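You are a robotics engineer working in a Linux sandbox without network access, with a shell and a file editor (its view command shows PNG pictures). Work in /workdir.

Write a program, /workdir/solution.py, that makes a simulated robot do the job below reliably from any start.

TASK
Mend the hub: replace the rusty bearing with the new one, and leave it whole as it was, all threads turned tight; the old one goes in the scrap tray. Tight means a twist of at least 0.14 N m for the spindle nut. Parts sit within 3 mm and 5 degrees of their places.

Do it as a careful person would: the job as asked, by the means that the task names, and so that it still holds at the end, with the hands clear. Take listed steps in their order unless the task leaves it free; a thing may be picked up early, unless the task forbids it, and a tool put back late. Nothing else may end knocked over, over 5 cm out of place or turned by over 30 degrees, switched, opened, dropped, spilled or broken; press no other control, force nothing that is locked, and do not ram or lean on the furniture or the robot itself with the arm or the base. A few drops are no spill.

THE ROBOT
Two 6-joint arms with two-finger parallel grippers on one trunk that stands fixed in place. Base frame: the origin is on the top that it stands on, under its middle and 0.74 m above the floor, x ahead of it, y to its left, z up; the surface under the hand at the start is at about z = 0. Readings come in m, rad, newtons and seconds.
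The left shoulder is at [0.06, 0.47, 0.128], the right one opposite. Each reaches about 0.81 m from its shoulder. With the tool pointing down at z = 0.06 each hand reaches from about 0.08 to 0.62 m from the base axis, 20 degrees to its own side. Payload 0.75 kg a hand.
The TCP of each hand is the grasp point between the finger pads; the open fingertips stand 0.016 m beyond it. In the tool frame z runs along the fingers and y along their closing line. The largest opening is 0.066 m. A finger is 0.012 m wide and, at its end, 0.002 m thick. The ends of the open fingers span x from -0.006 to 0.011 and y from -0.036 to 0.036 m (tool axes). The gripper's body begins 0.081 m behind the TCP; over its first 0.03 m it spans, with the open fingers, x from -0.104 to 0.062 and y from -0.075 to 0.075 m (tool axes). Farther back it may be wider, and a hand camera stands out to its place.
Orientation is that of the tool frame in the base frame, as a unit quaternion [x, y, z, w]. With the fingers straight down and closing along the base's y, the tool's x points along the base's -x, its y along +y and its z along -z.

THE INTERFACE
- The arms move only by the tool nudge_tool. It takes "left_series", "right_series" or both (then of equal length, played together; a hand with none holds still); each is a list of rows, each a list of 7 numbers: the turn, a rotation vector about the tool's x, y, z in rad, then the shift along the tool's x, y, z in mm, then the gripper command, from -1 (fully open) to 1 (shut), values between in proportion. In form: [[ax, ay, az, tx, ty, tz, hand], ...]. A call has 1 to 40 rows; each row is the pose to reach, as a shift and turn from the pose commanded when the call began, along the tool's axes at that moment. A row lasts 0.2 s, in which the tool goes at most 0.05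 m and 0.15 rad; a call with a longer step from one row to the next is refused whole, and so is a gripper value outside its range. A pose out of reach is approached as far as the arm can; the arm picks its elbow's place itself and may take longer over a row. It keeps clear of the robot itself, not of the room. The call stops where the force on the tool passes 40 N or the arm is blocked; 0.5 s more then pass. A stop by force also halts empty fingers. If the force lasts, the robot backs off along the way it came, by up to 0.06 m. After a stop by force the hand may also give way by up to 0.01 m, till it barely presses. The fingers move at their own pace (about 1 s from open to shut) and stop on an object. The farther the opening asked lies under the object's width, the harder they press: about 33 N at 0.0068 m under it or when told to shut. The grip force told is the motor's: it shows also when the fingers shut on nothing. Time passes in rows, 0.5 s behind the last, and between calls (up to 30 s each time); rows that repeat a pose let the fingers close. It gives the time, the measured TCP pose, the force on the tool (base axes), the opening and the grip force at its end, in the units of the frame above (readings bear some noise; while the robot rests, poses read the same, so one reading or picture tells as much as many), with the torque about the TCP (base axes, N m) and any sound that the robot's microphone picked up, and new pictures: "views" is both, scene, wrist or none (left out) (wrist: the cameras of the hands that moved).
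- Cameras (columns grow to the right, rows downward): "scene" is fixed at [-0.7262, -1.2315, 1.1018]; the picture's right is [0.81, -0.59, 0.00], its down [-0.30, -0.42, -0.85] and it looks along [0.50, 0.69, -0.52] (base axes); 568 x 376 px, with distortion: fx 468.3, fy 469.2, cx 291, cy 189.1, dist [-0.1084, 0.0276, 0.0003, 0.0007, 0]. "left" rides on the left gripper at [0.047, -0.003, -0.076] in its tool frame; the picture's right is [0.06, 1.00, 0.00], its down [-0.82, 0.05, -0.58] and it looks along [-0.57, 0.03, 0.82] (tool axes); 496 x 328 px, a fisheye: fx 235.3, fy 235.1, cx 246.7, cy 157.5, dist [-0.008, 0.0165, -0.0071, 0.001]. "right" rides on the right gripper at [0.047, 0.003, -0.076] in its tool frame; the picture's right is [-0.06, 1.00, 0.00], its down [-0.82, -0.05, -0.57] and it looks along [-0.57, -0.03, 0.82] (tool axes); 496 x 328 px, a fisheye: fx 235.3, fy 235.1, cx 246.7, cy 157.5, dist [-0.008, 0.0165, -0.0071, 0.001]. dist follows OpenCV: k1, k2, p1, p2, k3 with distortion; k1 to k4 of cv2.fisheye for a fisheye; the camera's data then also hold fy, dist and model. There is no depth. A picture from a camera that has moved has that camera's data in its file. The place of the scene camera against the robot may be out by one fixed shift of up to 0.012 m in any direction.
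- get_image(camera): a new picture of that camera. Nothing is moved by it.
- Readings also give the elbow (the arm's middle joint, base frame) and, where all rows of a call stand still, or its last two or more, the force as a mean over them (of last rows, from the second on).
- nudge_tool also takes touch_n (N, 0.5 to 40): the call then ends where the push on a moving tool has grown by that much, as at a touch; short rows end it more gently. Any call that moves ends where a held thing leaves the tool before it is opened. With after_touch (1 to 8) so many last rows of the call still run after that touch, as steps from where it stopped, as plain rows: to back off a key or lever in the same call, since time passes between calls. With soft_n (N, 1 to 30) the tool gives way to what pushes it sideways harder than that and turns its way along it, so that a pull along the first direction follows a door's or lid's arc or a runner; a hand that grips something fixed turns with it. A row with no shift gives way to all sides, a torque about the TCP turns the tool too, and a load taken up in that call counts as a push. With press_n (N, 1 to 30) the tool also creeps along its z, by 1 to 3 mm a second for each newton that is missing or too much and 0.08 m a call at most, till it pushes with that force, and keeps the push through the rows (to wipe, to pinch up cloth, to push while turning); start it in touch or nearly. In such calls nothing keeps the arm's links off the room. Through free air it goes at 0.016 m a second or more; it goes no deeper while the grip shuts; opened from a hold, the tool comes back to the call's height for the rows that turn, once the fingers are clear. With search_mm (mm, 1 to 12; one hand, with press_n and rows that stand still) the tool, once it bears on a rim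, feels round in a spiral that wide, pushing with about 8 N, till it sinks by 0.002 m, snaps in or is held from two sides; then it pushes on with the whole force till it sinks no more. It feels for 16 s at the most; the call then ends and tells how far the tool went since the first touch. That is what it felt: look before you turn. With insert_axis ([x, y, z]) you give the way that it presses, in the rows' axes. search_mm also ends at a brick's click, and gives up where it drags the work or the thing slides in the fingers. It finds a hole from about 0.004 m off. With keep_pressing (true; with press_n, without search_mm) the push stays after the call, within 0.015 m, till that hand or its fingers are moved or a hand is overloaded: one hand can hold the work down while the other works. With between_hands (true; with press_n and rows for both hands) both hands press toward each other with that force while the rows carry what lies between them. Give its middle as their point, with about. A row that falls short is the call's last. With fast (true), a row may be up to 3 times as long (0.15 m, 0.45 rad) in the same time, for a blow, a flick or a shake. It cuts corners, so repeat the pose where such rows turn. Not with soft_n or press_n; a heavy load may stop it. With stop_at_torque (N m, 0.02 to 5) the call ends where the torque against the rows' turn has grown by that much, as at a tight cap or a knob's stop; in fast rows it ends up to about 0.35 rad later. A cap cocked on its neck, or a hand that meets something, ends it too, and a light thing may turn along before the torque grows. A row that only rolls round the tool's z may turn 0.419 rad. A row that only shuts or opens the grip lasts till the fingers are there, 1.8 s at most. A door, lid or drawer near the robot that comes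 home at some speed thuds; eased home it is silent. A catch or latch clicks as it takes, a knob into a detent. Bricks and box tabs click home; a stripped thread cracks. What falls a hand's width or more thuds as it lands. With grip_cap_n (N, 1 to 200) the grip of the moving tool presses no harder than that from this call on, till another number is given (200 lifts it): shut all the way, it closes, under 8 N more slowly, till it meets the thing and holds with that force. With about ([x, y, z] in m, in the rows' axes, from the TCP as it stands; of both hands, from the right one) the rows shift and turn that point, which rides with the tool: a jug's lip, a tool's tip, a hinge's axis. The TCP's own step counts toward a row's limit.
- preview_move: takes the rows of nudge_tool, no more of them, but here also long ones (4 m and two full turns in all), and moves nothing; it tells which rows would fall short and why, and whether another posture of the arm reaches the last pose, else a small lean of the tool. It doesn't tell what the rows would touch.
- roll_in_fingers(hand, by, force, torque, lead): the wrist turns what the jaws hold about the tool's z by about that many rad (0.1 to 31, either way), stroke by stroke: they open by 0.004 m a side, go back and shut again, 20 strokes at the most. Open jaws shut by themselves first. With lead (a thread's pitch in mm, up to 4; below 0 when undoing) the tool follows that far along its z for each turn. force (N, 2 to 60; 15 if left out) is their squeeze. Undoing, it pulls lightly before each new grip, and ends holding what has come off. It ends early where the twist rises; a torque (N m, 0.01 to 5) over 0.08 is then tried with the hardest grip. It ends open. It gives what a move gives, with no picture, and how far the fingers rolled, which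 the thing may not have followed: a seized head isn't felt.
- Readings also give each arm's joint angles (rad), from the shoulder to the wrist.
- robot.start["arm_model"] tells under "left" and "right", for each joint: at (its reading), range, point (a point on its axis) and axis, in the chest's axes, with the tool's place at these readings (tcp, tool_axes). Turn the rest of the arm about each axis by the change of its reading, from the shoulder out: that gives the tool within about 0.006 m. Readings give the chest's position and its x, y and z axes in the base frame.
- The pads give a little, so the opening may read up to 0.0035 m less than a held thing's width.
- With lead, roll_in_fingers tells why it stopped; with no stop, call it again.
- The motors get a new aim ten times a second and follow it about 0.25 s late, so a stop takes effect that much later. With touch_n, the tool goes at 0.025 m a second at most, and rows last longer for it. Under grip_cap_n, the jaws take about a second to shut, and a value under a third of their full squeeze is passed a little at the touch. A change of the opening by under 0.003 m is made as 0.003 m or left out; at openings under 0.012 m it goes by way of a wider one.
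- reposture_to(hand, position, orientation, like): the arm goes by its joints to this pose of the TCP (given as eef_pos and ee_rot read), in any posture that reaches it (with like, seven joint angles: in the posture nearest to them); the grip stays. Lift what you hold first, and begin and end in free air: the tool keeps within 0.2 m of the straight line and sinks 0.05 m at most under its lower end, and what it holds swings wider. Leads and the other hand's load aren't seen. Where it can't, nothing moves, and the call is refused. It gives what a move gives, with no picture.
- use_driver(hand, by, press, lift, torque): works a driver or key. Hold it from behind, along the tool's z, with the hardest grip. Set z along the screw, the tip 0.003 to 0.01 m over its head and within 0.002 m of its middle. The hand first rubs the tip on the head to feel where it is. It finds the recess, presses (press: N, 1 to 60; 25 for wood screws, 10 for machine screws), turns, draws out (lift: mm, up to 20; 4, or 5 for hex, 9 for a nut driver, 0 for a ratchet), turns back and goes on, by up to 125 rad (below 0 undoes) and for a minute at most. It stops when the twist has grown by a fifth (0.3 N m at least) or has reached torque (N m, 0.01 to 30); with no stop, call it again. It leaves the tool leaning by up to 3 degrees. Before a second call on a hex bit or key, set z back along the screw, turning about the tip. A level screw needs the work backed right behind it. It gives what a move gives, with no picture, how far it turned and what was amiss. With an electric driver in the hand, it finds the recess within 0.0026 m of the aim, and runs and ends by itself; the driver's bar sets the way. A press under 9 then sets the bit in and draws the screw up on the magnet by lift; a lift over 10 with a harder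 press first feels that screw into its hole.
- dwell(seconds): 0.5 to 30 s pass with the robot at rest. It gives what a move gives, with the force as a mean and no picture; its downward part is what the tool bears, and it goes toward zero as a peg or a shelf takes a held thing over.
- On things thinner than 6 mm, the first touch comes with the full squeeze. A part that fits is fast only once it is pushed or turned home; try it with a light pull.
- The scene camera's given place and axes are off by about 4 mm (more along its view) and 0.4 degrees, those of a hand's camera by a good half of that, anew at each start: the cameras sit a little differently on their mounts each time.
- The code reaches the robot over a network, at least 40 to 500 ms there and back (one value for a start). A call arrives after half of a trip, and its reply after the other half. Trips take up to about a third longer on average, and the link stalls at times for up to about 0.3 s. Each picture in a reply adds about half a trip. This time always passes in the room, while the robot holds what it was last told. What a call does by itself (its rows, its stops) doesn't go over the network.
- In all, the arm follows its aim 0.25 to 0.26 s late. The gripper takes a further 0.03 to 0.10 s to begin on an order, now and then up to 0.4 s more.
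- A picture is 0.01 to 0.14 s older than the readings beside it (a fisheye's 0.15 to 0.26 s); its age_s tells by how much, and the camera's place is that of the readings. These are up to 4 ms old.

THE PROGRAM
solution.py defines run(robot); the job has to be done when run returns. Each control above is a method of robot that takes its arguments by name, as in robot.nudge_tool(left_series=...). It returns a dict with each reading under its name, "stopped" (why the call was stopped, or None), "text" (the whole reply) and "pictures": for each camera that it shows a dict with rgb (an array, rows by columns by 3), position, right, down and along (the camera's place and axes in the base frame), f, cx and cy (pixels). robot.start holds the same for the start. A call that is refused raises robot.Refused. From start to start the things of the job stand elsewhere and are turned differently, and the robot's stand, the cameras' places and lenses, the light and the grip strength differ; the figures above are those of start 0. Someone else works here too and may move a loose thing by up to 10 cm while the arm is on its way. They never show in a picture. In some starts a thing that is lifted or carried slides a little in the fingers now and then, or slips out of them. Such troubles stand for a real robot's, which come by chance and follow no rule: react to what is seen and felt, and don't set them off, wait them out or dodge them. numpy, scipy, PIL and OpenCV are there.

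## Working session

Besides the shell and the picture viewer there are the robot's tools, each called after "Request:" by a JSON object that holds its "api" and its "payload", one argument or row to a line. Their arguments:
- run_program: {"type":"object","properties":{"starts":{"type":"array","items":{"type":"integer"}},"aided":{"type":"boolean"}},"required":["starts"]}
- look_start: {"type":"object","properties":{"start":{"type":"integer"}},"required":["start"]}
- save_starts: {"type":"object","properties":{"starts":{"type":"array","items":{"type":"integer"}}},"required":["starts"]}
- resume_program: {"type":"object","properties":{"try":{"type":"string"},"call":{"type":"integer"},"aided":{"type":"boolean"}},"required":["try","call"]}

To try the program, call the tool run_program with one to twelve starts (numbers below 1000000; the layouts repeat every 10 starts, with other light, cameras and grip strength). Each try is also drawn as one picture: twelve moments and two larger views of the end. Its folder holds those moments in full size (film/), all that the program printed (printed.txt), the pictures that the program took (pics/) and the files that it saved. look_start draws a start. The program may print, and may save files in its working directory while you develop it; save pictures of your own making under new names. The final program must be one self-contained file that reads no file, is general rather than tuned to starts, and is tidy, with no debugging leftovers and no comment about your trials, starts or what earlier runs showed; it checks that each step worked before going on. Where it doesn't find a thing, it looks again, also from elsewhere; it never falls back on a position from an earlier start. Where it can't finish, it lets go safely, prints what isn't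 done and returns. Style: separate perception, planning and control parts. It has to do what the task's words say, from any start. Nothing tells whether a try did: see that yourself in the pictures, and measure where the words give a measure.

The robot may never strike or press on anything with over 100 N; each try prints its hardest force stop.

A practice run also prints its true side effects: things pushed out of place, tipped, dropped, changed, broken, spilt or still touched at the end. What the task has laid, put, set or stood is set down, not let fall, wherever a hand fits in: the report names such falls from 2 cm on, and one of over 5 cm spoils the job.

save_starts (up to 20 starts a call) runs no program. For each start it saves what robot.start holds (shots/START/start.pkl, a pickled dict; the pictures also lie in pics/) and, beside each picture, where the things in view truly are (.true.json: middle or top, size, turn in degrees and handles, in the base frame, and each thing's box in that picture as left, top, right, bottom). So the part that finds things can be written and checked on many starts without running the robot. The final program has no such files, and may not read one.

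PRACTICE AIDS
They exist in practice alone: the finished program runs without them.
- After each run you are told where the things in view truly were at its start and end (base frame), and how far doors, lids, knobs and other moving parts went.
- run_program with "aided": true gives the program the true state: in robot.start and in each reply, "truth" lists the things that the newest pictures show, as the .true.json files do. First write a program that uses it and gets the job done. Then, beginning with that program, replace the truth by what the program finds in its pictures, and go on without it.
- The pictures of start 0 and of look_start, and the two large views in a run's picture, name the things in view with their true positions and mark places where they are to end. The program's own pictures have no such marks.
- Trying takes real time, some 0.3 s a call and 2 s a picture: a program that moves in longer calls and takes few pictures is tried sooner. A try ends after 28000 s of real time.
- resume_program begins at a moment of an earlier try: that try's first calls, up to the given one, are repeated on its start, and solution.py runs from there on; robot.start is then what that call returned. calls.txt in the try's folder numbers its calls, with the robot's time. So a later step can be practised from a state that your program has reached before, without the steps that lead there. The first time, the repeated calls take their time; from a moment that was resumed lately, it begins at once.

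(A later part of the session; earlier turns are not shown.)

```bash
cd /workdir && cat src/00_head.py src/10_view.py src/11_hand.py src/12_parts.py
```

```text
"""Replace the rusty inner bearing of a trailer hub with two arms.

The file has four parts: geometry, perception, planning and control; the job
at the end strings them together. Lengths are in metres, angles in radians.
"""
from dataclasses import dataclass, field, replace

import cv2
import numpy as np
from scipy.spatial.transform import Rotation

UP = np.array([0.0, 0.0, 1.0])


# ---------------------------------------------------------------- geometry

def turn(vector):
    """The matrix of a rotation vector."""
    return cv2.Rodrigues(np.array(vector, float))[0]


def turn_vector(matrix):
    """The rotation vector of a matrix."""
    return Rotation.from_matrix(matrix).as_rotvec()


def turn_between(a, b):
    """The shortest rotation that takes unit vector a to unit vector b."""
    axis = np.cross(a, b)
    return turn(axis * np.arctan2(norm(axis), a @ b) / max(norm(axis), 1e-12))


def norm(vector):
    return float(np.linalg.norm(vector))


def unit(vector):
    return vector / norm(vector)


def wrap(angle, period=2 * np.pi):
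    return (angle + period / 2) % period - period / 2


def heading(angle):
    return np.array([np.cos(angle), np.sin(angle), 0.0])


def bearing_of(vector):
    return float(np.arctan2(vector[1], vector[0]))


def apart(a, b):
    """The distance of two places, seen from above."""
    return norm((a - b)[:2])


def at_height(point, z):
    return np.array([point[0], point[1], z])


def hand_axes(yaw, lean=0.0):
    """Fingers down with the camera behind the heading yaw, leaning camera-up by lean."""
    return turn(yaw * UP) @ turn([0.0, np.pi + lean, 0.0])


def hand_yaw(axes):
    return bearing_of(axes[:, 1]) - np.pi / 2


@dataclass
class Pose:
    """Where a thing is: the middle of its foot, its axes, and how well it was seen."""
    place: np.ndarray
    axes: np.ndarray = field(default_factory=lambda: np.eye(3))
    score: float = 0.0

    def apply(self, points):
        return np.asarray(points) @ self.axes.T + self.place

    def along(self, height):
        return self.place + height * self.axes[:, 2]

    def shifted(self, shift):
        return replace(self, place=self.place + shift)

    def carry(self, local):
        """The pose of a thing that is given in this frame."""
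        return Pose(self.apply(local.place), self.axes @ local.axes, local.score)

    def local(self, other):
        """The pose of a thing in this frame."""
        return Pose((other.place - self.place) @ self.axes, self.axes.T @ other.axes, other.score)

    @property
    def yaw(self):
        return bearing_of(self.axes[:, 0])

    @property
    def tilt(self):
        return float(np.arccos(np.clip(self.axes[2, 2], -1, 1)))


# -------------------------------------------------------------- perception

def sample(image, pixels):
    """Bilinear values of an image at an array of (column, row) places."""
    flat = np.asarray(pixels, np.float32).reshape(-1, 2)
    rows = np.resize(flat, (-(-len(flat) // 1024), 1024, 2))
    values = cv2.remap(image, rows, None, cv2.INTER_LINEAR)
    values = values.reshape(rows.shape[0] * 1024, -1)[:len(flat)]
    return values.reshape(np.shape(pixels)[:-1] + image.shape[2:])


class View:
    """One picture with its camera, its edges and its colours."""

    def __init__(self, picture, camera=None):
        axes = np.array([picture["right"], picture["down"], picture["along"]], float).T
        self.camera = camera or Pose(np.array(picture["position"], float),
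                                     Rotation.from_matrix(axes).as_matrix())
        self.focal = np.array([picture["f"], picture.get("fy", picture["f"])])
        self.middle = np.array([picture["cx"], picture["cy"]])
        self.lens = np.array(picture["dist"], float)
        self.fisheye = picture["model"] == "fisheye"
        rgb = cv2.GaussianBlur(np.asarray(picture["rgb"], np.float32), (0, 0), 0.8)
        self.bright = rgb.mean(axis=2)
        logs = np.log(cv2.GaussianBlur(rgb, (0, 0), 0.8) + 6)
        self.chroma = logs[..., :2] - logs[..., 1:]
        lit = (rgb.max(axis=2) > 6).astype(np.uint8)
        self.usable = cv2.erode(lit, np.ones((5, 5))).astype(np.float32)
        self.usable[[0, 1, -2, -1]] = self.usable[:, [0, 1, -2, -1]] = 0
        self._find_edges(rgb)

    def _find_edges(self, rgb):
        dx, dy = (cv2.Scharr(rgb, -1, *order) / 32 for order in ((1, 0), (0, 1)))
        xx, xy, yy = ((a * b).mean(axis=2) for a, b in ((dx, dx), (dx, dy), (dy, dy)))
        self.tensor = np.dstack([xx + yy, xx - yy, 2 * xy])
        grain = np.percentile(np.sqrt(xx + yy)[self.usable > 0], 30)
        self.faint = 1.5 * grain + 0.012 * cv2.GaussianBlur(self.bright, (0, 0), 3) + 0.3
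        self.edges = self.tensor[..., 1:] / (xx + yy + self.faint ** 2)[..., None]

    def _distort(self, radius):
        k = self.lens if self.fisheye else [*self.lens[:2], 0, 0]
        square = radius * radius
        return 1 + square * (k[0] + square * (k[1] + square * (k[2] + square * k[3])))

    def project(self, points):
        local = (points - self.camera.place) @ self.camera.axes
        side = np.hypot(local[..., 0], local[..., 1]) + 1e-12
        angle = np.minimum(np.arctan2(side, local[..., 2]), 1.45)
        radius = angle if self.fisheye else np.tan(angle)
        scale = radius * self._distort(radius) / side
        return local[..., :2] * scale[..., None] * self.focal + self.middle

    def rays(self, pixels):
        offset = (np.asarray(pixels, float) - self.middle) / self.focal
        seen = np.linalg.norm(offset, axis=-1, keepdims=True) + 1e-12
        radius = seen
        for _ in range(8):
            radius = seen / self._distort(radius)
        angle = radius if self.fisheye else np.arctan(radius)
        local = np.concatenate([offset / seen * np.sin(angle), np.cos(angle)], axis=-1)
        return local @ self.camera.axes.T

    def on_level(self, pixels, z):
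        rays = self.rays(pixels)
        reach = (z - self.camera.place[2]) / np.minimum(rays[..., 2:], -1e-3)
        return self.camera.place + rays * reach

    def hide(self, outline):
        """Leave out the part of the picture that a closed outline in space covers."""
        steps = np.linspace(0, 1, 8, endpoint=False)[:, None, None]
        dense = outline + steps * (np.roll(outline, -1, axis=0) - outline)
        pixels = np.round(self.project(dense.transpose(1, 0, 2).reshape(-1, 3))).astype(np.int32)
        cv2.fillPoly(self.usable, [pixels], 0)
        cv2.polylines(self.usable, [pixels], True, 0, 4)


@dataclass
class Shape:
    """The edges of a thing as points with tangents, and the tubes that hide them."""
    points: np.ndarray
    tangents: np.ndarray
    tubes: tuple = ()
    period: float = 0.0

    @staticmethod
    def of(*outlines, tubes=(), period=0.0):
        return Shape(*(np.vstack(part) for part in zip(*outlines)), tuple(tubes), period)

    def visible(self, eye):
        """Which edge points an eye sees; tubes are (inner, outer, foot, top) round z."""
        seen = np.ones(len(self.points), bool)
        start, rise = self.points[:, :2], np.maximum(eye[2] - self.points[:, 2], 1e-4)
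        slope = (eye[:2] - start) / rise[:, None]
        nearest = -(start * slope).sum(axis=1) / ((slope * slope).sum(axis=1) + 1e-12)
        for inner, outer, foot, top in self.tubes:
            low, high = np.maximum(foot - self.points[:, 2], 0), top - self.points[:, 2]
            low, high = low + 0.0005, high - 0.0002
            radii = [np.linalg.norm(start + slope * t[:, None], axis=1)
                     for t in (np.clip(nearest, low, high), low, high)]
            seen &= ~((high > low) & (radii[0] < outer) & (np.maximum(*radii[1:]) > inner))
        return seen


def circle(radius, z, middle=(0.0, 0.0), count=None):
    count = count or int(np.clip(2400 * radius, 14, 110))
    angle = np.linspace(0, 2 * np.pi, count, endpoint=False)
    x, y = np.cos(angle), np.sin(angle)
    return (np.column_stack([middle[0] + radius * x, middle[1] + radius * y, np.full(count, z)]),
            np.column_stack([-y, x, np.zeros(count)]))


def line(start, end, count):
    start, end = np.array(start, float), np.array(end, float)
    steps = (np.arange(count)[:, None] + 0.5) / count
    return start + steps * (end - start), np.tile((end - start) / norm(end - start), (count, 1))


def polygon(sides, radius, z, count, phase=0.0):
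    corners = [radius * heading(phase + 2 * np.pi * k / sides) + z * UP for k in range(sides + 1)]
    return [line(a, b, count) for a, b in zip(corners, corners[1:])]


def outline_in(view, shape, pose):
    """The visible edge points of a shape: in space, in the picture, and their normals there."""
    seen = shape.visible((view.camera.place - pose.place) @ pose.axes)
    points = pose.apply(shape.points[seen])
    pixels = view.project(points)
    along = view.project(points + 1e-4 * shape.tangents[seen] @ pose.axes.T) - pixels
    along /= np.linalg.norm(along, axis=1, keepdims=True) + 1e-12
    return points, pixels, np.column_stack([-along[:, 1], along[:, 0]])


def doubled(normals):
    return np.column_stack([normals[:, 0] ** 2 - normals[:, 1] ** 2, 2 * normals[:, 0] * normals[:, 1]])


def match_shifts(view, shape, pose, shifts):
    """How well the shape lies on the picture's edges after each of the shifts."""
    points, _, normals = outline_in(view, shape, pose)
    pixels = view.project(points + shifts[:, None])
    usable = sample(view.usable, pixels)
    agreement = (sample(view.edges, pixels) * doubled(normals)).sum(axis=2)
    return (agreement * usable).sum(axis=1) / (0.7 * usable.sum(axis=1) + 0.3 * len(points) + 1e-9)


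def nearest_edges(view, pixels, normals, reach):
    """For each point, the offset of the best edge along its normal, and that edge's weight."""
    offsets = np.arange(-reach - 0.5, reach + 0.75, 0.5)
    tensor = sample(view.tensor, pixels[:, None] + offsets[:, None] * normals[:, None])
    agreement = (tensor[..., 1:] * doubled(normals)[:, None]).sum(axis=2)
    strength = np.sqrt(np.maximum(agreement, 0))
    before, here, after = strength[:, :-2], strength[:, 1:-1], strength[:, 2:]
    clear = (here ** 2 / (tensor[:, 1:-1, 0] + sample(view.faint, pixels)[:, None] ** 2 + 1e-9))
    merit = clear * (here >= before) * (here > after)
    best = np.argmax(merit * here ** 0.3 * np.exp(-0.7 * (offsets[1:-1] / reach) ** 2), axis=1)
    pick = np.arange(len(pixels)), best
    bend = np.minimum(before[pick] - 2 * here[pick] + after[pick], -1e-6)
    offset = offsets[1:-1][best] + np.clip(0.25 * (before[pick] - after[pick]) / bend, -0.3, 0.3)
    return offset, merit[pick] * (sample(view.usable, pixels) > 0.99)


def refine(view, shape, pose, spread, prior=None):
    """Pull a pose onto the nearest edges; spread is the doubt in its shift and turn."""
    prior = prior or pose
    stiffness = 1 / np.maximum(spread, 1e-7) ** 2
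    for reach in (3.0, 2.5, 2.0, 1.5, 1.5, 1.5):
        points, pixels, normals = outline_in(view, shape, pose)
        offset, weight = nearest_edges(view, pixels, normals, reach)
        slopes = np.column_stack([((view.project(points + 1e-5 * axis) - pixels) * normals).sum(axis=1)
                                  for axis in np.eye(3)]) / 1e-5
        jacobian = np.hstack([slopes, np.cross(points - pose.place, slopes)])
        drift = np.r_[pose.place - prior.place, turn_vector(pose.axes @ prior.axes.T)]
        step = np.zeros(6)
        for _ in range(3):
            trust = 0.5 * weight / (1 + ((offset - jacobian @ step) / (0.35 * reach)) ** 2) ** 2
            step = np.linalg.solve((jacobian.T * trust) @ jacobian + np.diag(stiffness),
                                   jacobian.T @ (trust * offset) - stiffness * drift)
        pose = Pose(pose.place + step[:3], turn(step[3:]) @ pose.axes)
    _, pixels, normals = outline_in(view, shape, pose)
    offset, weight = nearest_edges(view, pixels, normals, 2.0)
    usable = sample(view.usable, pixels) > 0.99
    support = (weight * np.exp(-0.5 * (offset / 0.8) ** 2)).sum()
    return replace(pose, score=float(support / (0.8 * usable.sum() + 0.2 * len(usable) + 1e-9)))


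def search(view, shape, guess, radius, depth, count=4):
    """The best rough poses within radius of a guess and within depth of its height."""
    sight = guess.apply(shape.points.mean(axis=0)) - view.camera.place
    pitch = max(1.6 * norm(sight) / view.focal[0], radius / 32)
    across = np.arange(-np.ceil(radius / pitch), np.ceil(radius / pitch) + 1) * pitch
    grid = np.stack(np.meshgrid(across, across, [0.0]), axis=-1).reshape(len(across), -1, 3)
    size = np.linalg.norm(shape.points[:, :2], axis=1).max()
    rise = min(pitch * abs(sight[2]) / size, 0.006)
    found = []
    for z in np.arange(-np.floor(depth / rise), np.floor(depth / rise) + 1) * rise:
        shifts = grid + sight * z / sight[2]
        scores = match_shifts(view, shape, guess, shifts.reshape(-1, 3)).reshape(grid.shape[:2])
        peaks = scores >= cv2.dilate(scores, np.ones((5, 5)))
        found += zip(scores[peaks], shifts[peaks])
    found.sort(key=lambda entry: -entry[0])
    return [Pose(guess.place + shift, guess.axes, score) for score, shift in found[:count]]


def best_spin(view, shape, pose):
    """The pose turned about its own axis so that studs, flats or corners match best."""
    poses = [replace(pose, axes=pose.axes @ turn(angle * UP))
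             for angle in np.arange(-shape.period / 2, shape.period / 2, 0.025)]
    return max(poses, key=lambda spun: match_shifts(view, shape, spun, np.zeros((1, 3)))[0])


FULL_OPENING = 0.066
WRIST_BEHIND = 0.2
FINGER_REACH = 0.016
FINGER_MIDDLE = 0.0025


def fingertip_shape(opening):
    """The outline of both fingertips in the tool frame."""
    lines = []
    for side in (-1, 1):
        y = side * opening / 2
        lines += [line([0.0076, y, 0.016], [-0.0015, y, 0.016], 8),
                  line([-0.0015, y, 0.014], [-0.0107, y + side * 0.0027, -0.009], 12),
                  line([0.0089, y + side * 0.001, 0.016], [0.0133, y + side * 0.0142, -0.009], 16)]
    return Shape.of(*lines)


def finger_outlines(opening):
    """Closed outlines in the tool frame that cover the fingers in a hand's picture."""
    outline = np.array([[0.008, 0.0, 0.016], [0.017, 0.025, -0.029], [0.024, 0.06, -0.035],
                        [0.0, 0.12, -0.07], [-0.06, 0.008, -0.085], [-0.0107, 0.0027, -0.009],
                        [-0.0015, 0.0, 0.016]]) + [0.0, opening / 2, 0.0]
    return outline, outline * [1, -1, 1]


def calibrate_mount(picture, mount, opening):
    """The camera's true place on the hand, from where it sees the fingertips."""
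    view, shape = View(picture, mount), fingertip_shape(opening)
    origin, spread = Pose(np.zeros(3)), np.r_[[0.003] * 3, [0.0] * 3]
    fits = [refine(view, shape, rough, spread, origin)
            for rough in search(view, shape, origin, 0.008, 0.007)]
    best = max(fits, key=lambda fit: fit.score)
    return Pose(mount.place - best.place, mount.axes, best.score)


@dataclass(frozen=True, eq=False)
class Part:
    """A part of the hub: its look, its size, its seat and how the jaws take it."""
    name: str
    shape: Shape
    radius: float
    height: float
    seat: float
    width: float = 0.0
    grip: float = 0.0


SPINDLE_TOP = 0.124
SPINDLE_TUBES = ((0.0, 0.008, 0.0, 0.120),)
PLATE_HALF = 0.0692
ROUND_FIXTURE = 0.125
STUD_CIRCLE = 0.051


def plate_outlines():
    bolts = [circle(0.0057, 0.0129, (0.0572 * x, 0.0572 * y)) for x in (-1, 1) for y in (-1, 1)]
    return polygon(4, PLATE_HALF * np.sqrt(2), 0.0067, 30, np.pi / 4) + bolts


def stud_outlines():
    return [circle(0.0051, 0.0583, STUD_CIRCLE * heading(k * np.pi / 2)[:2]) for k in range(4)]


def ring(outer, bore, height):
    return circle(outer, height, count=46), circle(bore, height, count=30)


def with_tubes(shape, tubes, seat=0.0):
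    """A shape at its seat among other things, whose tubes hide some of it."""
    lowered = tuple((inner, outer, foot - seat, top - seat) for inner, outer, foot, top in tubes)
    return replace(shape, tubes=shape.tubes + lowered)


BEARING_SHAPE = Shape.of(*ring(0.0188, 0.014, 0.016), circle(0.0229, 0.001),
                         tubes=[(0.014, 0.0185, 0.0, 0.016)])
HUB_TUBES = [(0.0226, 0.026, 0.032, 0.072)]
HUB_RINGS = circle(0.063, 0.032), circle(0.030, 0.032), *ring(0.0265, 0.0226, 0.072)

CAP = Part("cap", Shape.of(circle(0.0255, 0.008), circle(0.0223, 0.0103), circle(0.0178, 0.035),
                           tubes=[(0.0, 0.0215, 0.0, 0.028), (0.0, 0.016, 0.0, 0.0349)]),
           0.0255, 0.035, 0.107, 0.0435, 0.011)
NUT = Part("nut", Shape.of(*polygon(6, 0.0162, 0.0165, 7), *polygon(6, 0.0156, 0.0, 5),
                           circle(0.0096, 0.016, count=28),
                           tubes=[(0.0096, 0.0138, 0.0, 0.0165)], period=np.pi / 3),
           0.0162, 0.016, 0.110, 0.0276, 0.0055)
WASHER = Part("washer", Shape.of(*ring(0.0165, 0.0092, 0.003)), 0.0165, 0.003, 0.106, 0.0305)
OUTER = Part("outer bearing", Shape.of(*ring(0.0191, 0.0105, 0.016)), 0.0191, 0.016, 0.090, 0.0365, 0.007)
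HUB = Part("hub", Shape.of(*HUB_RINGS, *stud_outlines(), tubes=HUB_TUBES, period=np.pi / 2),
           0.063, 0.072, 0.040, 0.011, 0.046)
SPACER = Part("spacer", Shape.of(*ring(0.0125, 0.0099, 0.029), circle(0.0124, 0.0, count=36),
                                 tubes=[(0.0099, 0.0122, 0.0, 0.029)]),
              0.0125, 0.029, 0.061, 0.0234, 0.012)
RUSTY = Part("rusty bearing", BEARING_SHAPE, 0.0229, 0.016, 0.045, 0.0438, -0.003)
FRESH = Part("new bearing", BEARING_SHAPE, 0.0229, 0.016, 0.045, 0.0438, 0.0)

FIXTURE_TUBES = [(0.0, 0.022, 0.0, 0.045), *SPINDLE_TUBES]
SPINDLE_TIP = Shape.of(circle(0.008, SPINDLE_TOP, count=24))
BARE_PLATE = Shape.of(*plate_outlines(), tubes=FIXTURE_TUBES, period=np.pi / 2)
FIXTURE = Shape.of(*plate_outlines(), (SPINDLE_TIP.points, SPINDLE_TIP.tangents),
                   tubes=FIXTURE_TUBES, period=np.pi / 2)
PLATE_UNDER_HUB = with_tubes(BARE_PLATE, [(0.0, 0.064, 0.062, 0.072), (0.0, 0.027, 0.0, 0.14)])

TRAY_SIZE = np.array([0.14, 0.11])
TRAY_HEIGHT = 0.028
TRAY_FLOOR = 0.004

CELL = 0.005
GRID = np.stack(np.meshgrid(np.arange(-0.25, 0.55, CELL), np.arange(-0.5, 0.5, CELL), [0.0],
                            indexing="ij"), axis=-1)[:, :, 0]
```

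```bash
cd /workdir && cat src/13_find.py src/20_plan.py
```

```text
def fit(view, shape, guess, radius, depth, lean=0.01):
    """The best pose of a shape within radius of a guess and within depth of its height."""
    spread = np.r_[[2 * radius] * 2, max(depth, 0.0005) / 2, lean, lean, 0.2 if shape.period else 0.0]
    turns = [turn(spin * UP) for spin in np.arange(0, shape.period or 0.1, 0.13)]
    if lean > 0.045:
        turns += [turn(lean * heading(k * np.pi / 3)) @ spun for k in range(6) for spun in turns]
    rough = [pose for spun in turns
             for pose in search(view, shape, replace(guess, axes=guess.axes @ spun), radius, depth, 2)]
    fits = []
    for pose in sorted(rough, key=lambda pose: -pose.score)[:4]:
        prior = Pose(guess.place, turn_between(pose.axes[:, 2], guess.axes[:, 2]) @ pose.axes)
        fits.append(refine(view, shape, pose, spread, prior))
    return max(fits, key=lambda pose: pose.score)


def fit_hub(view, guess, radius, depth, lean=0.03, capped=False):
    """The hub by its rims, or with its cap on by flange and cap; then by its studs as well."""
    rims, tubes = HUB_RINGS, HUB_TUBES
    if capped:
        lift = CAP.seat - HUB.seat
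        rims = *HUB_RINGS[:2], (CAP.shape.points + lift * UP, CAP.shape.tangents)
        tubes = [(0.0, 0.026, 0.032, 0.072), (0.0, 0.0215, 0.0, 0.028 + lift)]
    whole = Shape.of(*rims, *stud_outlines(), tubes=tubes, period=np.pi / 2)
    pose = fit(view, Shape.of(*rims, tubes=tubes), guess, radius, depth, lean)
    spread = np.r_[[0.004] * 3, lean, lean, 0.1]
    return refine(view, whole, refine(view, whole, best_spin(view, whole, pose), spread), spread)


def fit_fixture(view, guess, radius, depth, lean=0.03):
    """The bare fixture: its plate first, then the spindle's tip, which shows how it leans."""
    plate = fit(view, BARE_PLATE, guess, radius, depth, min(lean, 0.04))
    tip = fit(view, SPINDLE_TIP, plate, 0.003 + 0.2 * lean, 0.0)
    leaning = turn_between(plate.axes[:, 2], unit(tip.along(SPINDLE_TOP) - plate.place))
    spread = np.r_[[0.004] * 3, 0.03, 0.03, 0.1]
    return refine(view, FIXTURE, replace(plate, axes=leaning @ plate.axes), spread)


def blobs(mask, least):
    """The cells of each patch of a mask that has some size, the largest first."""
    count, labels, stats, _ = cv2.connectedComponentsWithStats(mask.astype(np.uint8))
    order = sorted(range(1, count), key=lambda k: -stats[k, cv2.CC_STAT_AREA])
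    return [np.argwhere(labels == k) for k in order if stats[k, cv2.CC_STAT_AREA] >= least]


def find_capped_hub(view):
    """The hub under the red patch that looks most like it."""
    red = (view.chroma[..., 0] > 0.55) & (view.chroma[..., 1] < 0.4 * view.chroma[..., 0]) & (view.usable > 0)
    best = Pose(np.zeros(3))
    for cells in blobs(red, 150)[:3]:
        guess = Pose(at_height(view.on_level(cells.mean(axis=0)[::-1], CAP.seat + 0.025), HUB.seat))
        best = max(best, fit_hub(view, guess, 0.02, 0.015, 0.04, capped=True), key=lambda pose: pose.score)
    return best


def tint(view):
    """Each pixel's colour against that of the wooden bench top in this picture."""
    woody = (np.abs(view.chroma - [0.24, 0.33]) < [0.14, 0.16]).all(axis=2) & (view.usable > 0)
    return view.chroma - (np.median(view.chroma[woody], axis=0) if woody.sum() > 500 else [0.24, 0.33])


def find_loose(view, part, allowed):
    """Where a part may stand on the bench top, the likeliest place first."""
    shade = cv2.medianBlur(np.clip(view.bright, 0, 255).astype(np.uint8), 51)
    oddness = np.maximum(np.linalg.norm(tint(view), axis=2) / 0.2,
                         np.abs(np.log((view.bright + 5) / (shade + 5.0))) / 0.5)
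    oddness = (np.minimum(oddness, 1) * view.usable).astype(np.float32)
    above = sample(oddness, view.project(GRID + part.height / 2 * UP))
    size = part.radius / CELL
    patch = cv2.GaussianBlur(above, (0, 0), 0.6 * size) - cv2.GaussianBlur(above, (0, 0), 1.8 * size)
    peaks = np.argwhere((patch >= cv2.dilate(patch, np.ones((7, 7)))) & (patch > 0.08) & allowed)
    peaks = sorted(peaks, key=lambda cell: -patch[tuple(cell)])[:8]
    fits = [fit(view, part.shape, Pose(GRID[tuple(cell)]), 0.012, 0.012) for cell in peaks]
    return sorted(fits, key=lambda pose: -pose.score)


def find_tray(views):
    """The yellow tray's pose, with the share of its area that was seen as its score."""
    seen = yellow = np.zeros(GRID.shape[:2])
    for view in views:
        pixels = view.project(GRID + TRAY_HEIGHT * 0.8 * UP)
        usable, colour = sample(view.usable, pixels) > 0.99, sample(tint(view), pixels)
        seen, yellow = seen + usable, yellow + usable * (colour[..., 1] > 0.35) * (np.abs(colour[..., 0]) < 0.2)
    patches = blobs(closed(yellow > 0.45 * seen + 0.01, 0.01), 0.15 * TRAY_SIZE.prod() / CELL ** 2)
    if not patches:
        return Pose(np.zeros(3))
    middle, size, angle = cv2.minAreaRect(GRID[tuple(patches[0].T)][:, :2].astype(np.float32))
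    yaw = np.radians(angle) + (size[0] < size[1]) * np.pi / 2
    return Pose(np.r_[middle, 0.0], turn(yaw * UP), float(np.prod(size) / TRAY_SIZE.prod()))


def free_wood(views, axis):
    """The cells that most views show as bare wood; round the hub, which hides them, one is enough."""
    seen = wood = np.zeros(GRID.shape[:2])
    for view in views:
        pixels = view.project(GRID)
        usable, colour = sample(view.usable, pixels) > 0.99, sample(tint(view), pixels)
        seen, wood = seen + usable, wood + usable * (np.abs(colour) < [0.12, 0.16]).all(axis=2)
    free = ~closed(wood <= 0.6 * seen * ~cells_round(axis, ROUND_FIXTURE), 0.01)
    for cells in blobs(~free, 1):
        free[tuple(cells.T)] = len(cells) * CELL ** 2 < 0.003
    return free


def closed(mask, radius):
    size = 2 * round(radius / CELL) + 1
    disc = cv2.getStructuringElement(cv2.MORPH_ELLIPSE, (size, size))
    return cv2.morphologyEx(mask.astype(np.uint8), cv2.MORPH_CLOSE, disc) > 0


def cells_round(place, radius):
    return np.linalg.norm((GRID - place)[..., :2], axis=2) < radius


# ---------------------------------------------------------------- planning

TALL = 0.28
STUD_YAW = 1.4
STUD_LEAN = 0.49
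STUD_OPENING = 0.024
PAD = np.array([FINGER_MIDDLE, 0.0, 0.007])
HUB_HIGH = SPINDLE_TOP + 0.016
HUB_LOW = 0.07


def hand_points(opening):
    """Points in the tool frame that outline the fingers, their rail, the cameras and the wrist."""
    half = [[FINGER_MIDDLE, opening / 2 + 0.003, FINGER_REACH], [0.062, 0.015, -0.07]]
    half += [[x * width, opening / 2 + out, z] for x in (-1, 1) for width, out, z in
             ((0.014, 0.015, -0.01), (0.028, 0.028, -0.045))]
    half += [[x, y, -0.075] for x in (-0.03, 0.0, 0.03) for y in (0.025, 0.05, 0.075)]
    half += [[x, y, z] for x, z in ((-0.104, -0.085), (-0.085, -0.085), (-0.06, -0.1), (-0.104, -0.115))
             for y in (0.0, 0.024)]
    half += [[x, 0.035, z] for x in (-0.035, 0.035) for z in (-0.13, -0.17, -0.21)]
    return np.vstack([half, np.array(half) * [1, -1, 1]])


def grasp_over(foot, tips, yaw):
    """The hand with its fingers down round an axis, their tips at some height over its foot."""
    axes = hand_axes(yaw)
    return Pose(foot + (tips + FINGER_REACH) * UP - FINGER_MIDDLE * axes[:, 0], axes)


def leaning(arm, place):
    """The hand leaning out to its own side, where its camera looks straight down."""
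    return Pose(np.asarray(place, float), hand_axes(arm.outward * STUD_YAW, STUD_LEAN))


def stud_grasp(arm, hub, angle):
    """The hand on that stud of a hub which lies nearest to a heading, seen from the left hand."""
    angle = angle + wrap(hub.yaw - angle, np.pi / 2)
    stud = hub.place + arm.outward * STUD_CIRCLE * heading(angle) + HUB.grip * UP
    return leaning(arm, stud - leaning(arm, stud).axes @ PAD)


def tray_cells(tray, margin=0.0):
    return (np.abs((GRID - tray.place) @ tray.axes)[..., :2] < TRAY_SIZE / 2 + margin).all(axis=2)


def distance_to(cells):
    return CELL * cv2.distanceTransform((~cells).astype(np.uint8), cv2.DIST_L2, 5)


def shortfall(value, wanted):
    return np.maximum(wanted - value, 0.0)


@dataclass
class HubPlan:
    """Where the hub waits, the heading of the stud that the left hand takes, and how awkward that is."""
    spot: np.ndarray
    angle: float
    cost: float


class Planner:
    """Finds room on the bench for parts and hands. Posts are (place, radius, height)."""

    LEVELS = np.array([0.001, 0.015, 0.04, 0.08, 0.105, 0.15, TALL + 0.005])

    def __init__(self, free, axis, tray, posts):
        low = cells_round(axis, ROUND_FIXTURE) | tray_cells(tray, 0.03)
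        heights = np.where(free, 0.0, np.where(low, 0.013, TALL))
        heights[tray_cells(tray)] = TRAY_HEIGHT
        for place, radius, height in [(np.zeros(3), 0.04, 2 * TALL), (axis, 0.012, SPINDLE_TOP), *posts]:
            heights = np.maximum(heights, height * cells_round(place, radius))
        self.axis = axis
        self.distances = np.array([distance_to(heights >= level) - distance_to(heights < level)
                                   for level in self.LEVELS])
        self.spots = GRID[::2, ::2][self.distances[0, ::2, ::2] > 0.025]

    def room(self, points):
        """How far each point is from the nearest thing that stands higher than it."""
        cells = np.round((points - GRID[0, 0])[..., :2] / CELL).astype(int)
        cells = np.clip(cells, 0, np.array(GRID.shape[:2]) - 1)
        level = np.maximum(np.searchsorted(self.LEVELS, points[..., 2] - 0.005) - 1, 0)
        return self.distances[level, cells[..., 0], cells[..., 1]]

    def hand_room(self, pose, opening, shifts=np.zeros((1, 3))):
        return self.room(pose.apply(hand_points(opening)) + shifts[:, None]).min(axis=1)

    def best_yaw(self, arm, foot, tips, opening, flats=None):
        """The hand's yaw with the most room round a place; on a nut, one that meets its flats."""
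        facing = arm.chain.facing(foot)
        yaws = facing + np.radians(np.arange(-135, 136, 15))
        if flats is not None:
            yaws = yaws + wrap(flats - np.pi / 2 - yaws, np.pi / 3)
        return min(yaws, key=lambda yaw: 0.003 * abs(yaw - facing)
                   + shortfall(self.hand_room(grasp_over(foot, tips, yaw), opening)[0], 0.035))

    def detour(self, arm, start, end):
        """A pose halfway between two others, set aside if the hand needs room on the way."""
        middle = arm.chain.between(start, end, 2)[0]
        across = heading(bearing_of(end.place - start.place) + np.pi / 2)

        def cost(aside):
            via = middle.shifted(aside * across)
            way = arm.chain.between(start, via, 5) + arm.chain.between(via, end, 5)
            room = [self.hand_room(pose, FULL_OPENING)[0] for pose in way]
            return shortfall(np.array(room), 0.03).sum() + 0.05 * abs(aside)

        return middle.shifted(min((0.0, 0.03, -0.03, 0.06, -0.06), key=cost) * across)

    def parking(self, arm, part):
        """A free spot near the spindle where this arm can set a small part down."""
        hands = [grasp_over(np.zeros(3), part.grip, yaw) for yaw in np.arange(-np.pi, np.pi, np.pi / 6)]
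        room = np.max([self.hand_room(hand, FULL_OPENING, self.spots) for hand in hands], axis=0)
        out = np.linalg.norm((self.spots - arm.chain.shoulder)[:, :2], axis=1)
        lacks = (2 * shortfall(self.room(self.spots), part.radius + 0.03) + shortfall(room, 0.03)
                 + shortfall(out, 0.2) + shortfall(-out, -0.47))
        return self.spots[np.argmin(10 * lacks + np.linalg.norm(self.spots - self.axis, axis=1))]

    def hub_parking(self, arms, hub):
        """A free spot that both hands reach with the hub."""
        choices = []
        for angle in np.arange(-4, 5) * np.pi / 2 + hub.yaw:
            if abs(angle - np.pi / 2) > 1.0:
                continue
            lacks = (shortfall(self.room(self.spots), 0.055)
                     + shortfall(self.room(self.spots + 0.022 * UP), HUB.radius + 0.02))
            strain = np.zeros(len(self.spots))
            for arm in arms:
                hand = stud_grasp(arm, replace(hub, place=np.zeros(3)), angle)
                wrist = hand.along(-WRIST_BEHIND) + HUB_LOW * UP
                reach = np.linalg.norm(self.spots + wrist - arm.chain.shoulder, axis=1)
                lacks += shortfall(self.hand_room(hand, STUD_OPENING, self.spots), 0.02) + shortfall(-reach, -0.57)
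                strain = np.maximum(strain, reach)
            cost = 30 * lacks + strain + np.linalg.norm(self.spots - self.axis, axis=1)
            choices.append(HubPlan(self.spots[cost.argmin()], angle, cost.min()))
        return min(choices, key=lambda plan: plan.cost)
```

```bash
cd /workdir && cat src/30_arm.py
```

```text
# ----------------------------------------------------------------- control

JOINTS = [0, 1, 3, 4, 5, 6]


class Trouble(Exception):
    """A step did not work."""


def leans(hand):
    return bool(hand.axes[2, 2] > -0.96)


class Chain:
    """The kinematics of one arm."""

    def __init__(self, model, chest):
        self.zero = np.array(model["at"])[JOINTS]
        self.points = chest.apply(np.array(model["point"])[JOINTS])
        axes = np.array(model["axis"])[JOINTS] @ chest.axes.T
        self.axes = axes / np.linalg.norm(axes, axis=1, keepdims=True)
        self.tool = chest.carry(Pose(np.array(model["tcp"]),
                                     Rotation.from_matrix(np.transpose(model["tool_axes"])).as_matrix()))
        self.shoulder = self.points[1]

    def forward(self, angles):
        """The tool's pose and its Jacobian."""
        link, points, axes = Pose(np.zeros(3)), [], []
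        for point, axis, angle in zip(self.points, self.axes, angles - self.zero):
            points.append(link.apply(point))
            axes.append(link.axes @ axis)
            spin = turn(axis * angle)
            link = link.carry(Pose(point - spin @ point, spin))
        tool = link.carry(self.tool)
        return tool, np.vstack([np.cross(axes, tool.place - points).T, np.transpose(axes)])

    def inverse(self, pose, angles):
        for _ in range(40):
            tool, jacobian = self.forward(angles)
            error = np.r_[pose.place - tool.place, turn_vector(pose.axes @ tool.axes.T)]
            if norm(error) < 1e-6:
                break
            step = np.linalg.solve(jacobian.T @ jacobian + 1e-6 * np.eye(6), jacobian.T @ error)
            angles = angles + step * min(1.0, 0.3 / np.abs(step).max())
        return angles

    def facing(self, place):
        """The heading from the shoulder to a place: there the wrist is at mid roll."""
        return bearing_of(place - self.shoulder)

    def unwound(self, pose):
        facing = self.facing(pose.along(-WRIST_BEHIND))
        return facing + wrap(hand_yaw(pose.axes) - facing)

    def rows_needed(self, start, end, step):
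        spin = self.unwound(end) - self.unwound(start)
        lean = norm(turn_vector(end.axes @ (turn(spin * UP) @ start.axes).T))
        return int(np.ceil(max(norm(end.place - start.place) / step, np.hypot(spin, lean) / 0.11, 1)))

    def between(self, start, end, count):
        """Poses on the straight way from start to end, the wrist rolling within its range."""
        spin = self.unwound(end) - self.unwound(start)
        lean = turn_vector(turn(-spin * UP) @ end.axes @ start.axes.T)
        return [Pose(start.place + t * (end.place - start.place), turn(t * spin * UP) @ turn(t * lean) @ start.axes)
                for t in np.arange(1, count + 1) / count]


class Arm:
    """One arm. Its joints stick within a band round their command, which it leads them by."""

    def __init__(self, robot, side):
        self.robot, self.side = robot, side
        self.outward = 1 if side == "left" else -1
        start = robot.start
        self.chain = Chain(start["arm_model"][side],
                           Pose(np.array(start["chest position"]), np.transpose(start["chest axes"])))
        self.errors = {}
        self.edge = np.full(6, 0.5)
        self.jaw = -1.0
        self.read(start)
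        self.anchor()
        self.mount = calibrate_mount(start["pictures"][side],
                                     self.reading.local(View(start["pictures"][side]).camera), self.opening)

    def read(self, reply):
        self.reply = reply
        self.reading = Pose(np.array(reply[self.side + "_eef_pos"], float),
                            Rotation.from_quat(reply[self.side + "_ee_rot"]).as_matrix())
        angles = np.array(reply[self.side + "_joint angles"], float)[JOINTS]
        self.angles = self.chain.inverse(self.reading, angles)
        self.opening = reply[self.side + "_gripper_width"]
        self.force = np.array(reply[self.side + "_contact_force"], float)
        self.torque = np.array(reply[self.side + "_torque"], float)

    def _error(self, pose):
        """What puts a reading right, as learnt with the hand upright or leaning like this."""
        tilt, shift = self.errors.get(leans(pose), self.errors.get(not leans(pose), np.zeros((2, 3))))
        return turn(turn(self.chain.facing(pose.place) * UP) @ tilt), shift

    @property
    def pose(self):
        """Where the hand truly is, as far as that is known."""
        tilt, shift = self._error(self.reading)
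        return Pose(self.reading.place + shift, tilt @ self.reading.axes)

    def levelled(self, upright):
        """Where an upright thing stands that the camera saw leaning."""
        fix = turn_between(upright.axes[:, 2], UP)
        return Pose(self.pose.place + fix @ (upright.place - self.pose.place), fix @ upright.axes, upright.score)

    def calibrate(self, upright, place):
        """Learn the hand's errors from how its camera saw an upright thing at a known place."""
        tilt, shift = self._error(self.reading)
        tilt = turn_vector(turn_between(upright.axes[:, 2], UP) @ tilt)
        shift = shift + place - self.levelled(upright).place
        self.errors[leans(self.reading)] = turn(-self.chain.facing(self.reading.place) * UP) @ tilt, shift
        self.anchor()

    def _led(self, angles):
        """The command that holds the joints at these angles, each at its edge of the band."""
        reach = apart(self.chain.forward(angles)[0].along(-WRIST_BEHIND), self.chain.shoulder)
        width = np.array([4, 12 + 42 * reach, 12, 4, 7, 6]) * 1e-3
        low = np.array([-4, -10 - 42 * reach, -6, 8, -5, -5]) * 1e-3
        return self.chain.forward(angles + low + self.edge * width)[0]

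    def anchor(self):
        """Take the hand to stand free where it is read."""
        self.planned = self.angles
        self.command = self._led(self.angles)
        self.aim = self.pose

    def ends_of_way(self, goal):
        """The planned pose and the goal, both as they would be read."""
        self.aim = goal
        tilt, shift = self._error(goal)
        return self.chain.forward(self.planned)[0], Pose(goal.place - shift, tilt.T @ goal.axes)

    def commands_along(self, poses):
        commands, angles = [], self.planned
        for pose in poses:
            angles = self.chain.inverse(pose, angles)
            moving = np.abs(angles - self.planned) > 0.0012
            self.edge = np.where(moving, angles > self.planned, self.edge)
            self.planned = np.where(moving, angles, self.planned)
            commands.append(self._led(self.planned))
        return commands

    def rows_for(self, commands):
        steps = [self.command.local(command) for command in commands]
        self.command = commands[-1]
        return [[*turn_vector(step.axes).tolist(), *(1000 * step.place).tolist(), self.jaw] for step in steps]

    def call(self, rows, **options):
        self.read(self.robot.nudge_tool(**{self.side + "_series": rows}, **options))
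        if self.reply["stopped"]:
            self.edge = np.full(6, 0.5)
            self.anchor()
        return not self.reply["stopped"]

    def lead(self, goal, step=0.03):
        """Carry the command on to a goal, whether or not the hand has followed so far."""
        return lead_together({self: goal}, step)

    def move(self, goal, step=0.03):
        self.anchor()
        if not self.lead(goal, step):
            raise Trouble(f"the {self.side} arm was stopped on its way: {self.reply['stopped']}")

    def settle(self, goal, within=0.0008, step=0.03):
        """Move, and move again till the hand is read at the goal."""
        for _ in range(6):
            self.move(goal, step)
            off = goal.local(self.pose)
            if norm(off.place) < within and norm(turn_vector(off.axes)) < 9 * within:
                break

    def ease(self):
        """Take the strain off a hand that bears on something."""
        ease_together([self])

    def set_jaws(self, opening):
        self.jaw = float(np.clip(1 - 2 * opening / FULL_OPENING, -1, 1))

    def jaws(self, opening):
        self.set_jaws(opening)
        self.call([[0.0] * 6 + [self.jaw]] * 2)

    def lower(self, z, step=0.004):
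        """Go straight down to a height; True if the hand comes to bear on something before."""
        return lower_together([self], self.aim.place[2] - z, step)

    def roll(self, angle, **options):
        """Turn the wrist alone, anticlockwise from above."""
        count = int(np.ceil(abs(angle) / 0.4))
        rows = [[0.0, 0.0, -angle * min(k, count) / count, 0.0, 0.0, 0.0, self.jaw] for k in range(1, count + 3)]
        done = self.call(rows, **options)
        self.edge[5] = angle > 0
        self.anchor()
        return done

    def look(self):
        picture = self.robot.get_image(camera=self.side)["pictures"][self.side]
        view = View(picture, self.pose.carry(self.mount))
        for outline in finger_outlines(self.opening):
            view.hide(self.pose.apply(outline))
        return view


def play(commands):
    """Send equally long lists of commands to the arms; False if they were stopped."""
    arms = list(commands)
    for first in range(0, len(commands[arms[0]]), 38):
        series = {}
        for arm in arms:
            rows = arm.rows_for(commands[arm][first:first + 38])
            series[arm.side + "_series"] = rows + rows[-1:] * 2
        reply = arms[0].robot.nudge_tool(**series)
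        for arm in arms:
            arm.read(reply)
            if reply["stopped"]:
                arm.edge = np.full(6, 0.5)
                arm.anchor()
        if reply["stopped"]:
            return False
    return True


def lead_together(goals, step):
    ways = {arm: arm.ends_of_way(goal) for arm, goal in goals.items()}
    count = max(arm.chain.rows_needed(*ends, step) for arm, ends in ways.items())
    return play({arm: arm.commands_along(arm.chain.between(*ends, count)) for arm, ends in ways.items()})


def ease_together(arms):
    commands = {}
    for arm in arms:
        arm.edge, arm.planned, arm.aim = np.full(6, 0.5), arm.angles, arm.pose
        commands[arm] = arm.chain.between(arm.command, arm._led(arm.angles), 4)
    play(commands)


def lower_together(arms, depth, step):
    """Go down by a depth in steps; True as soon as the hands lag and the force has grown."""
    least_lag = least_force = np.inf
    for _ in range(int(np.ceil(depth / step))):
        if not lead_together({arm: arm.aim.shifted(-step * UP) for arm in arms}, 0.003):
            return True
        lag = np.mean([arm.pose.place[2] - arm.aim.place[2] for arm in arms])
        force = np.mean([arm.force[2] for arm in arms])
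        if lag - least_lag > 0.003 and force - least_force > 3.5:
            return True
        least_lag, least_force = min(least_lag + 0.0004, lag), min(least_force + 0.5, force)
    return False
```

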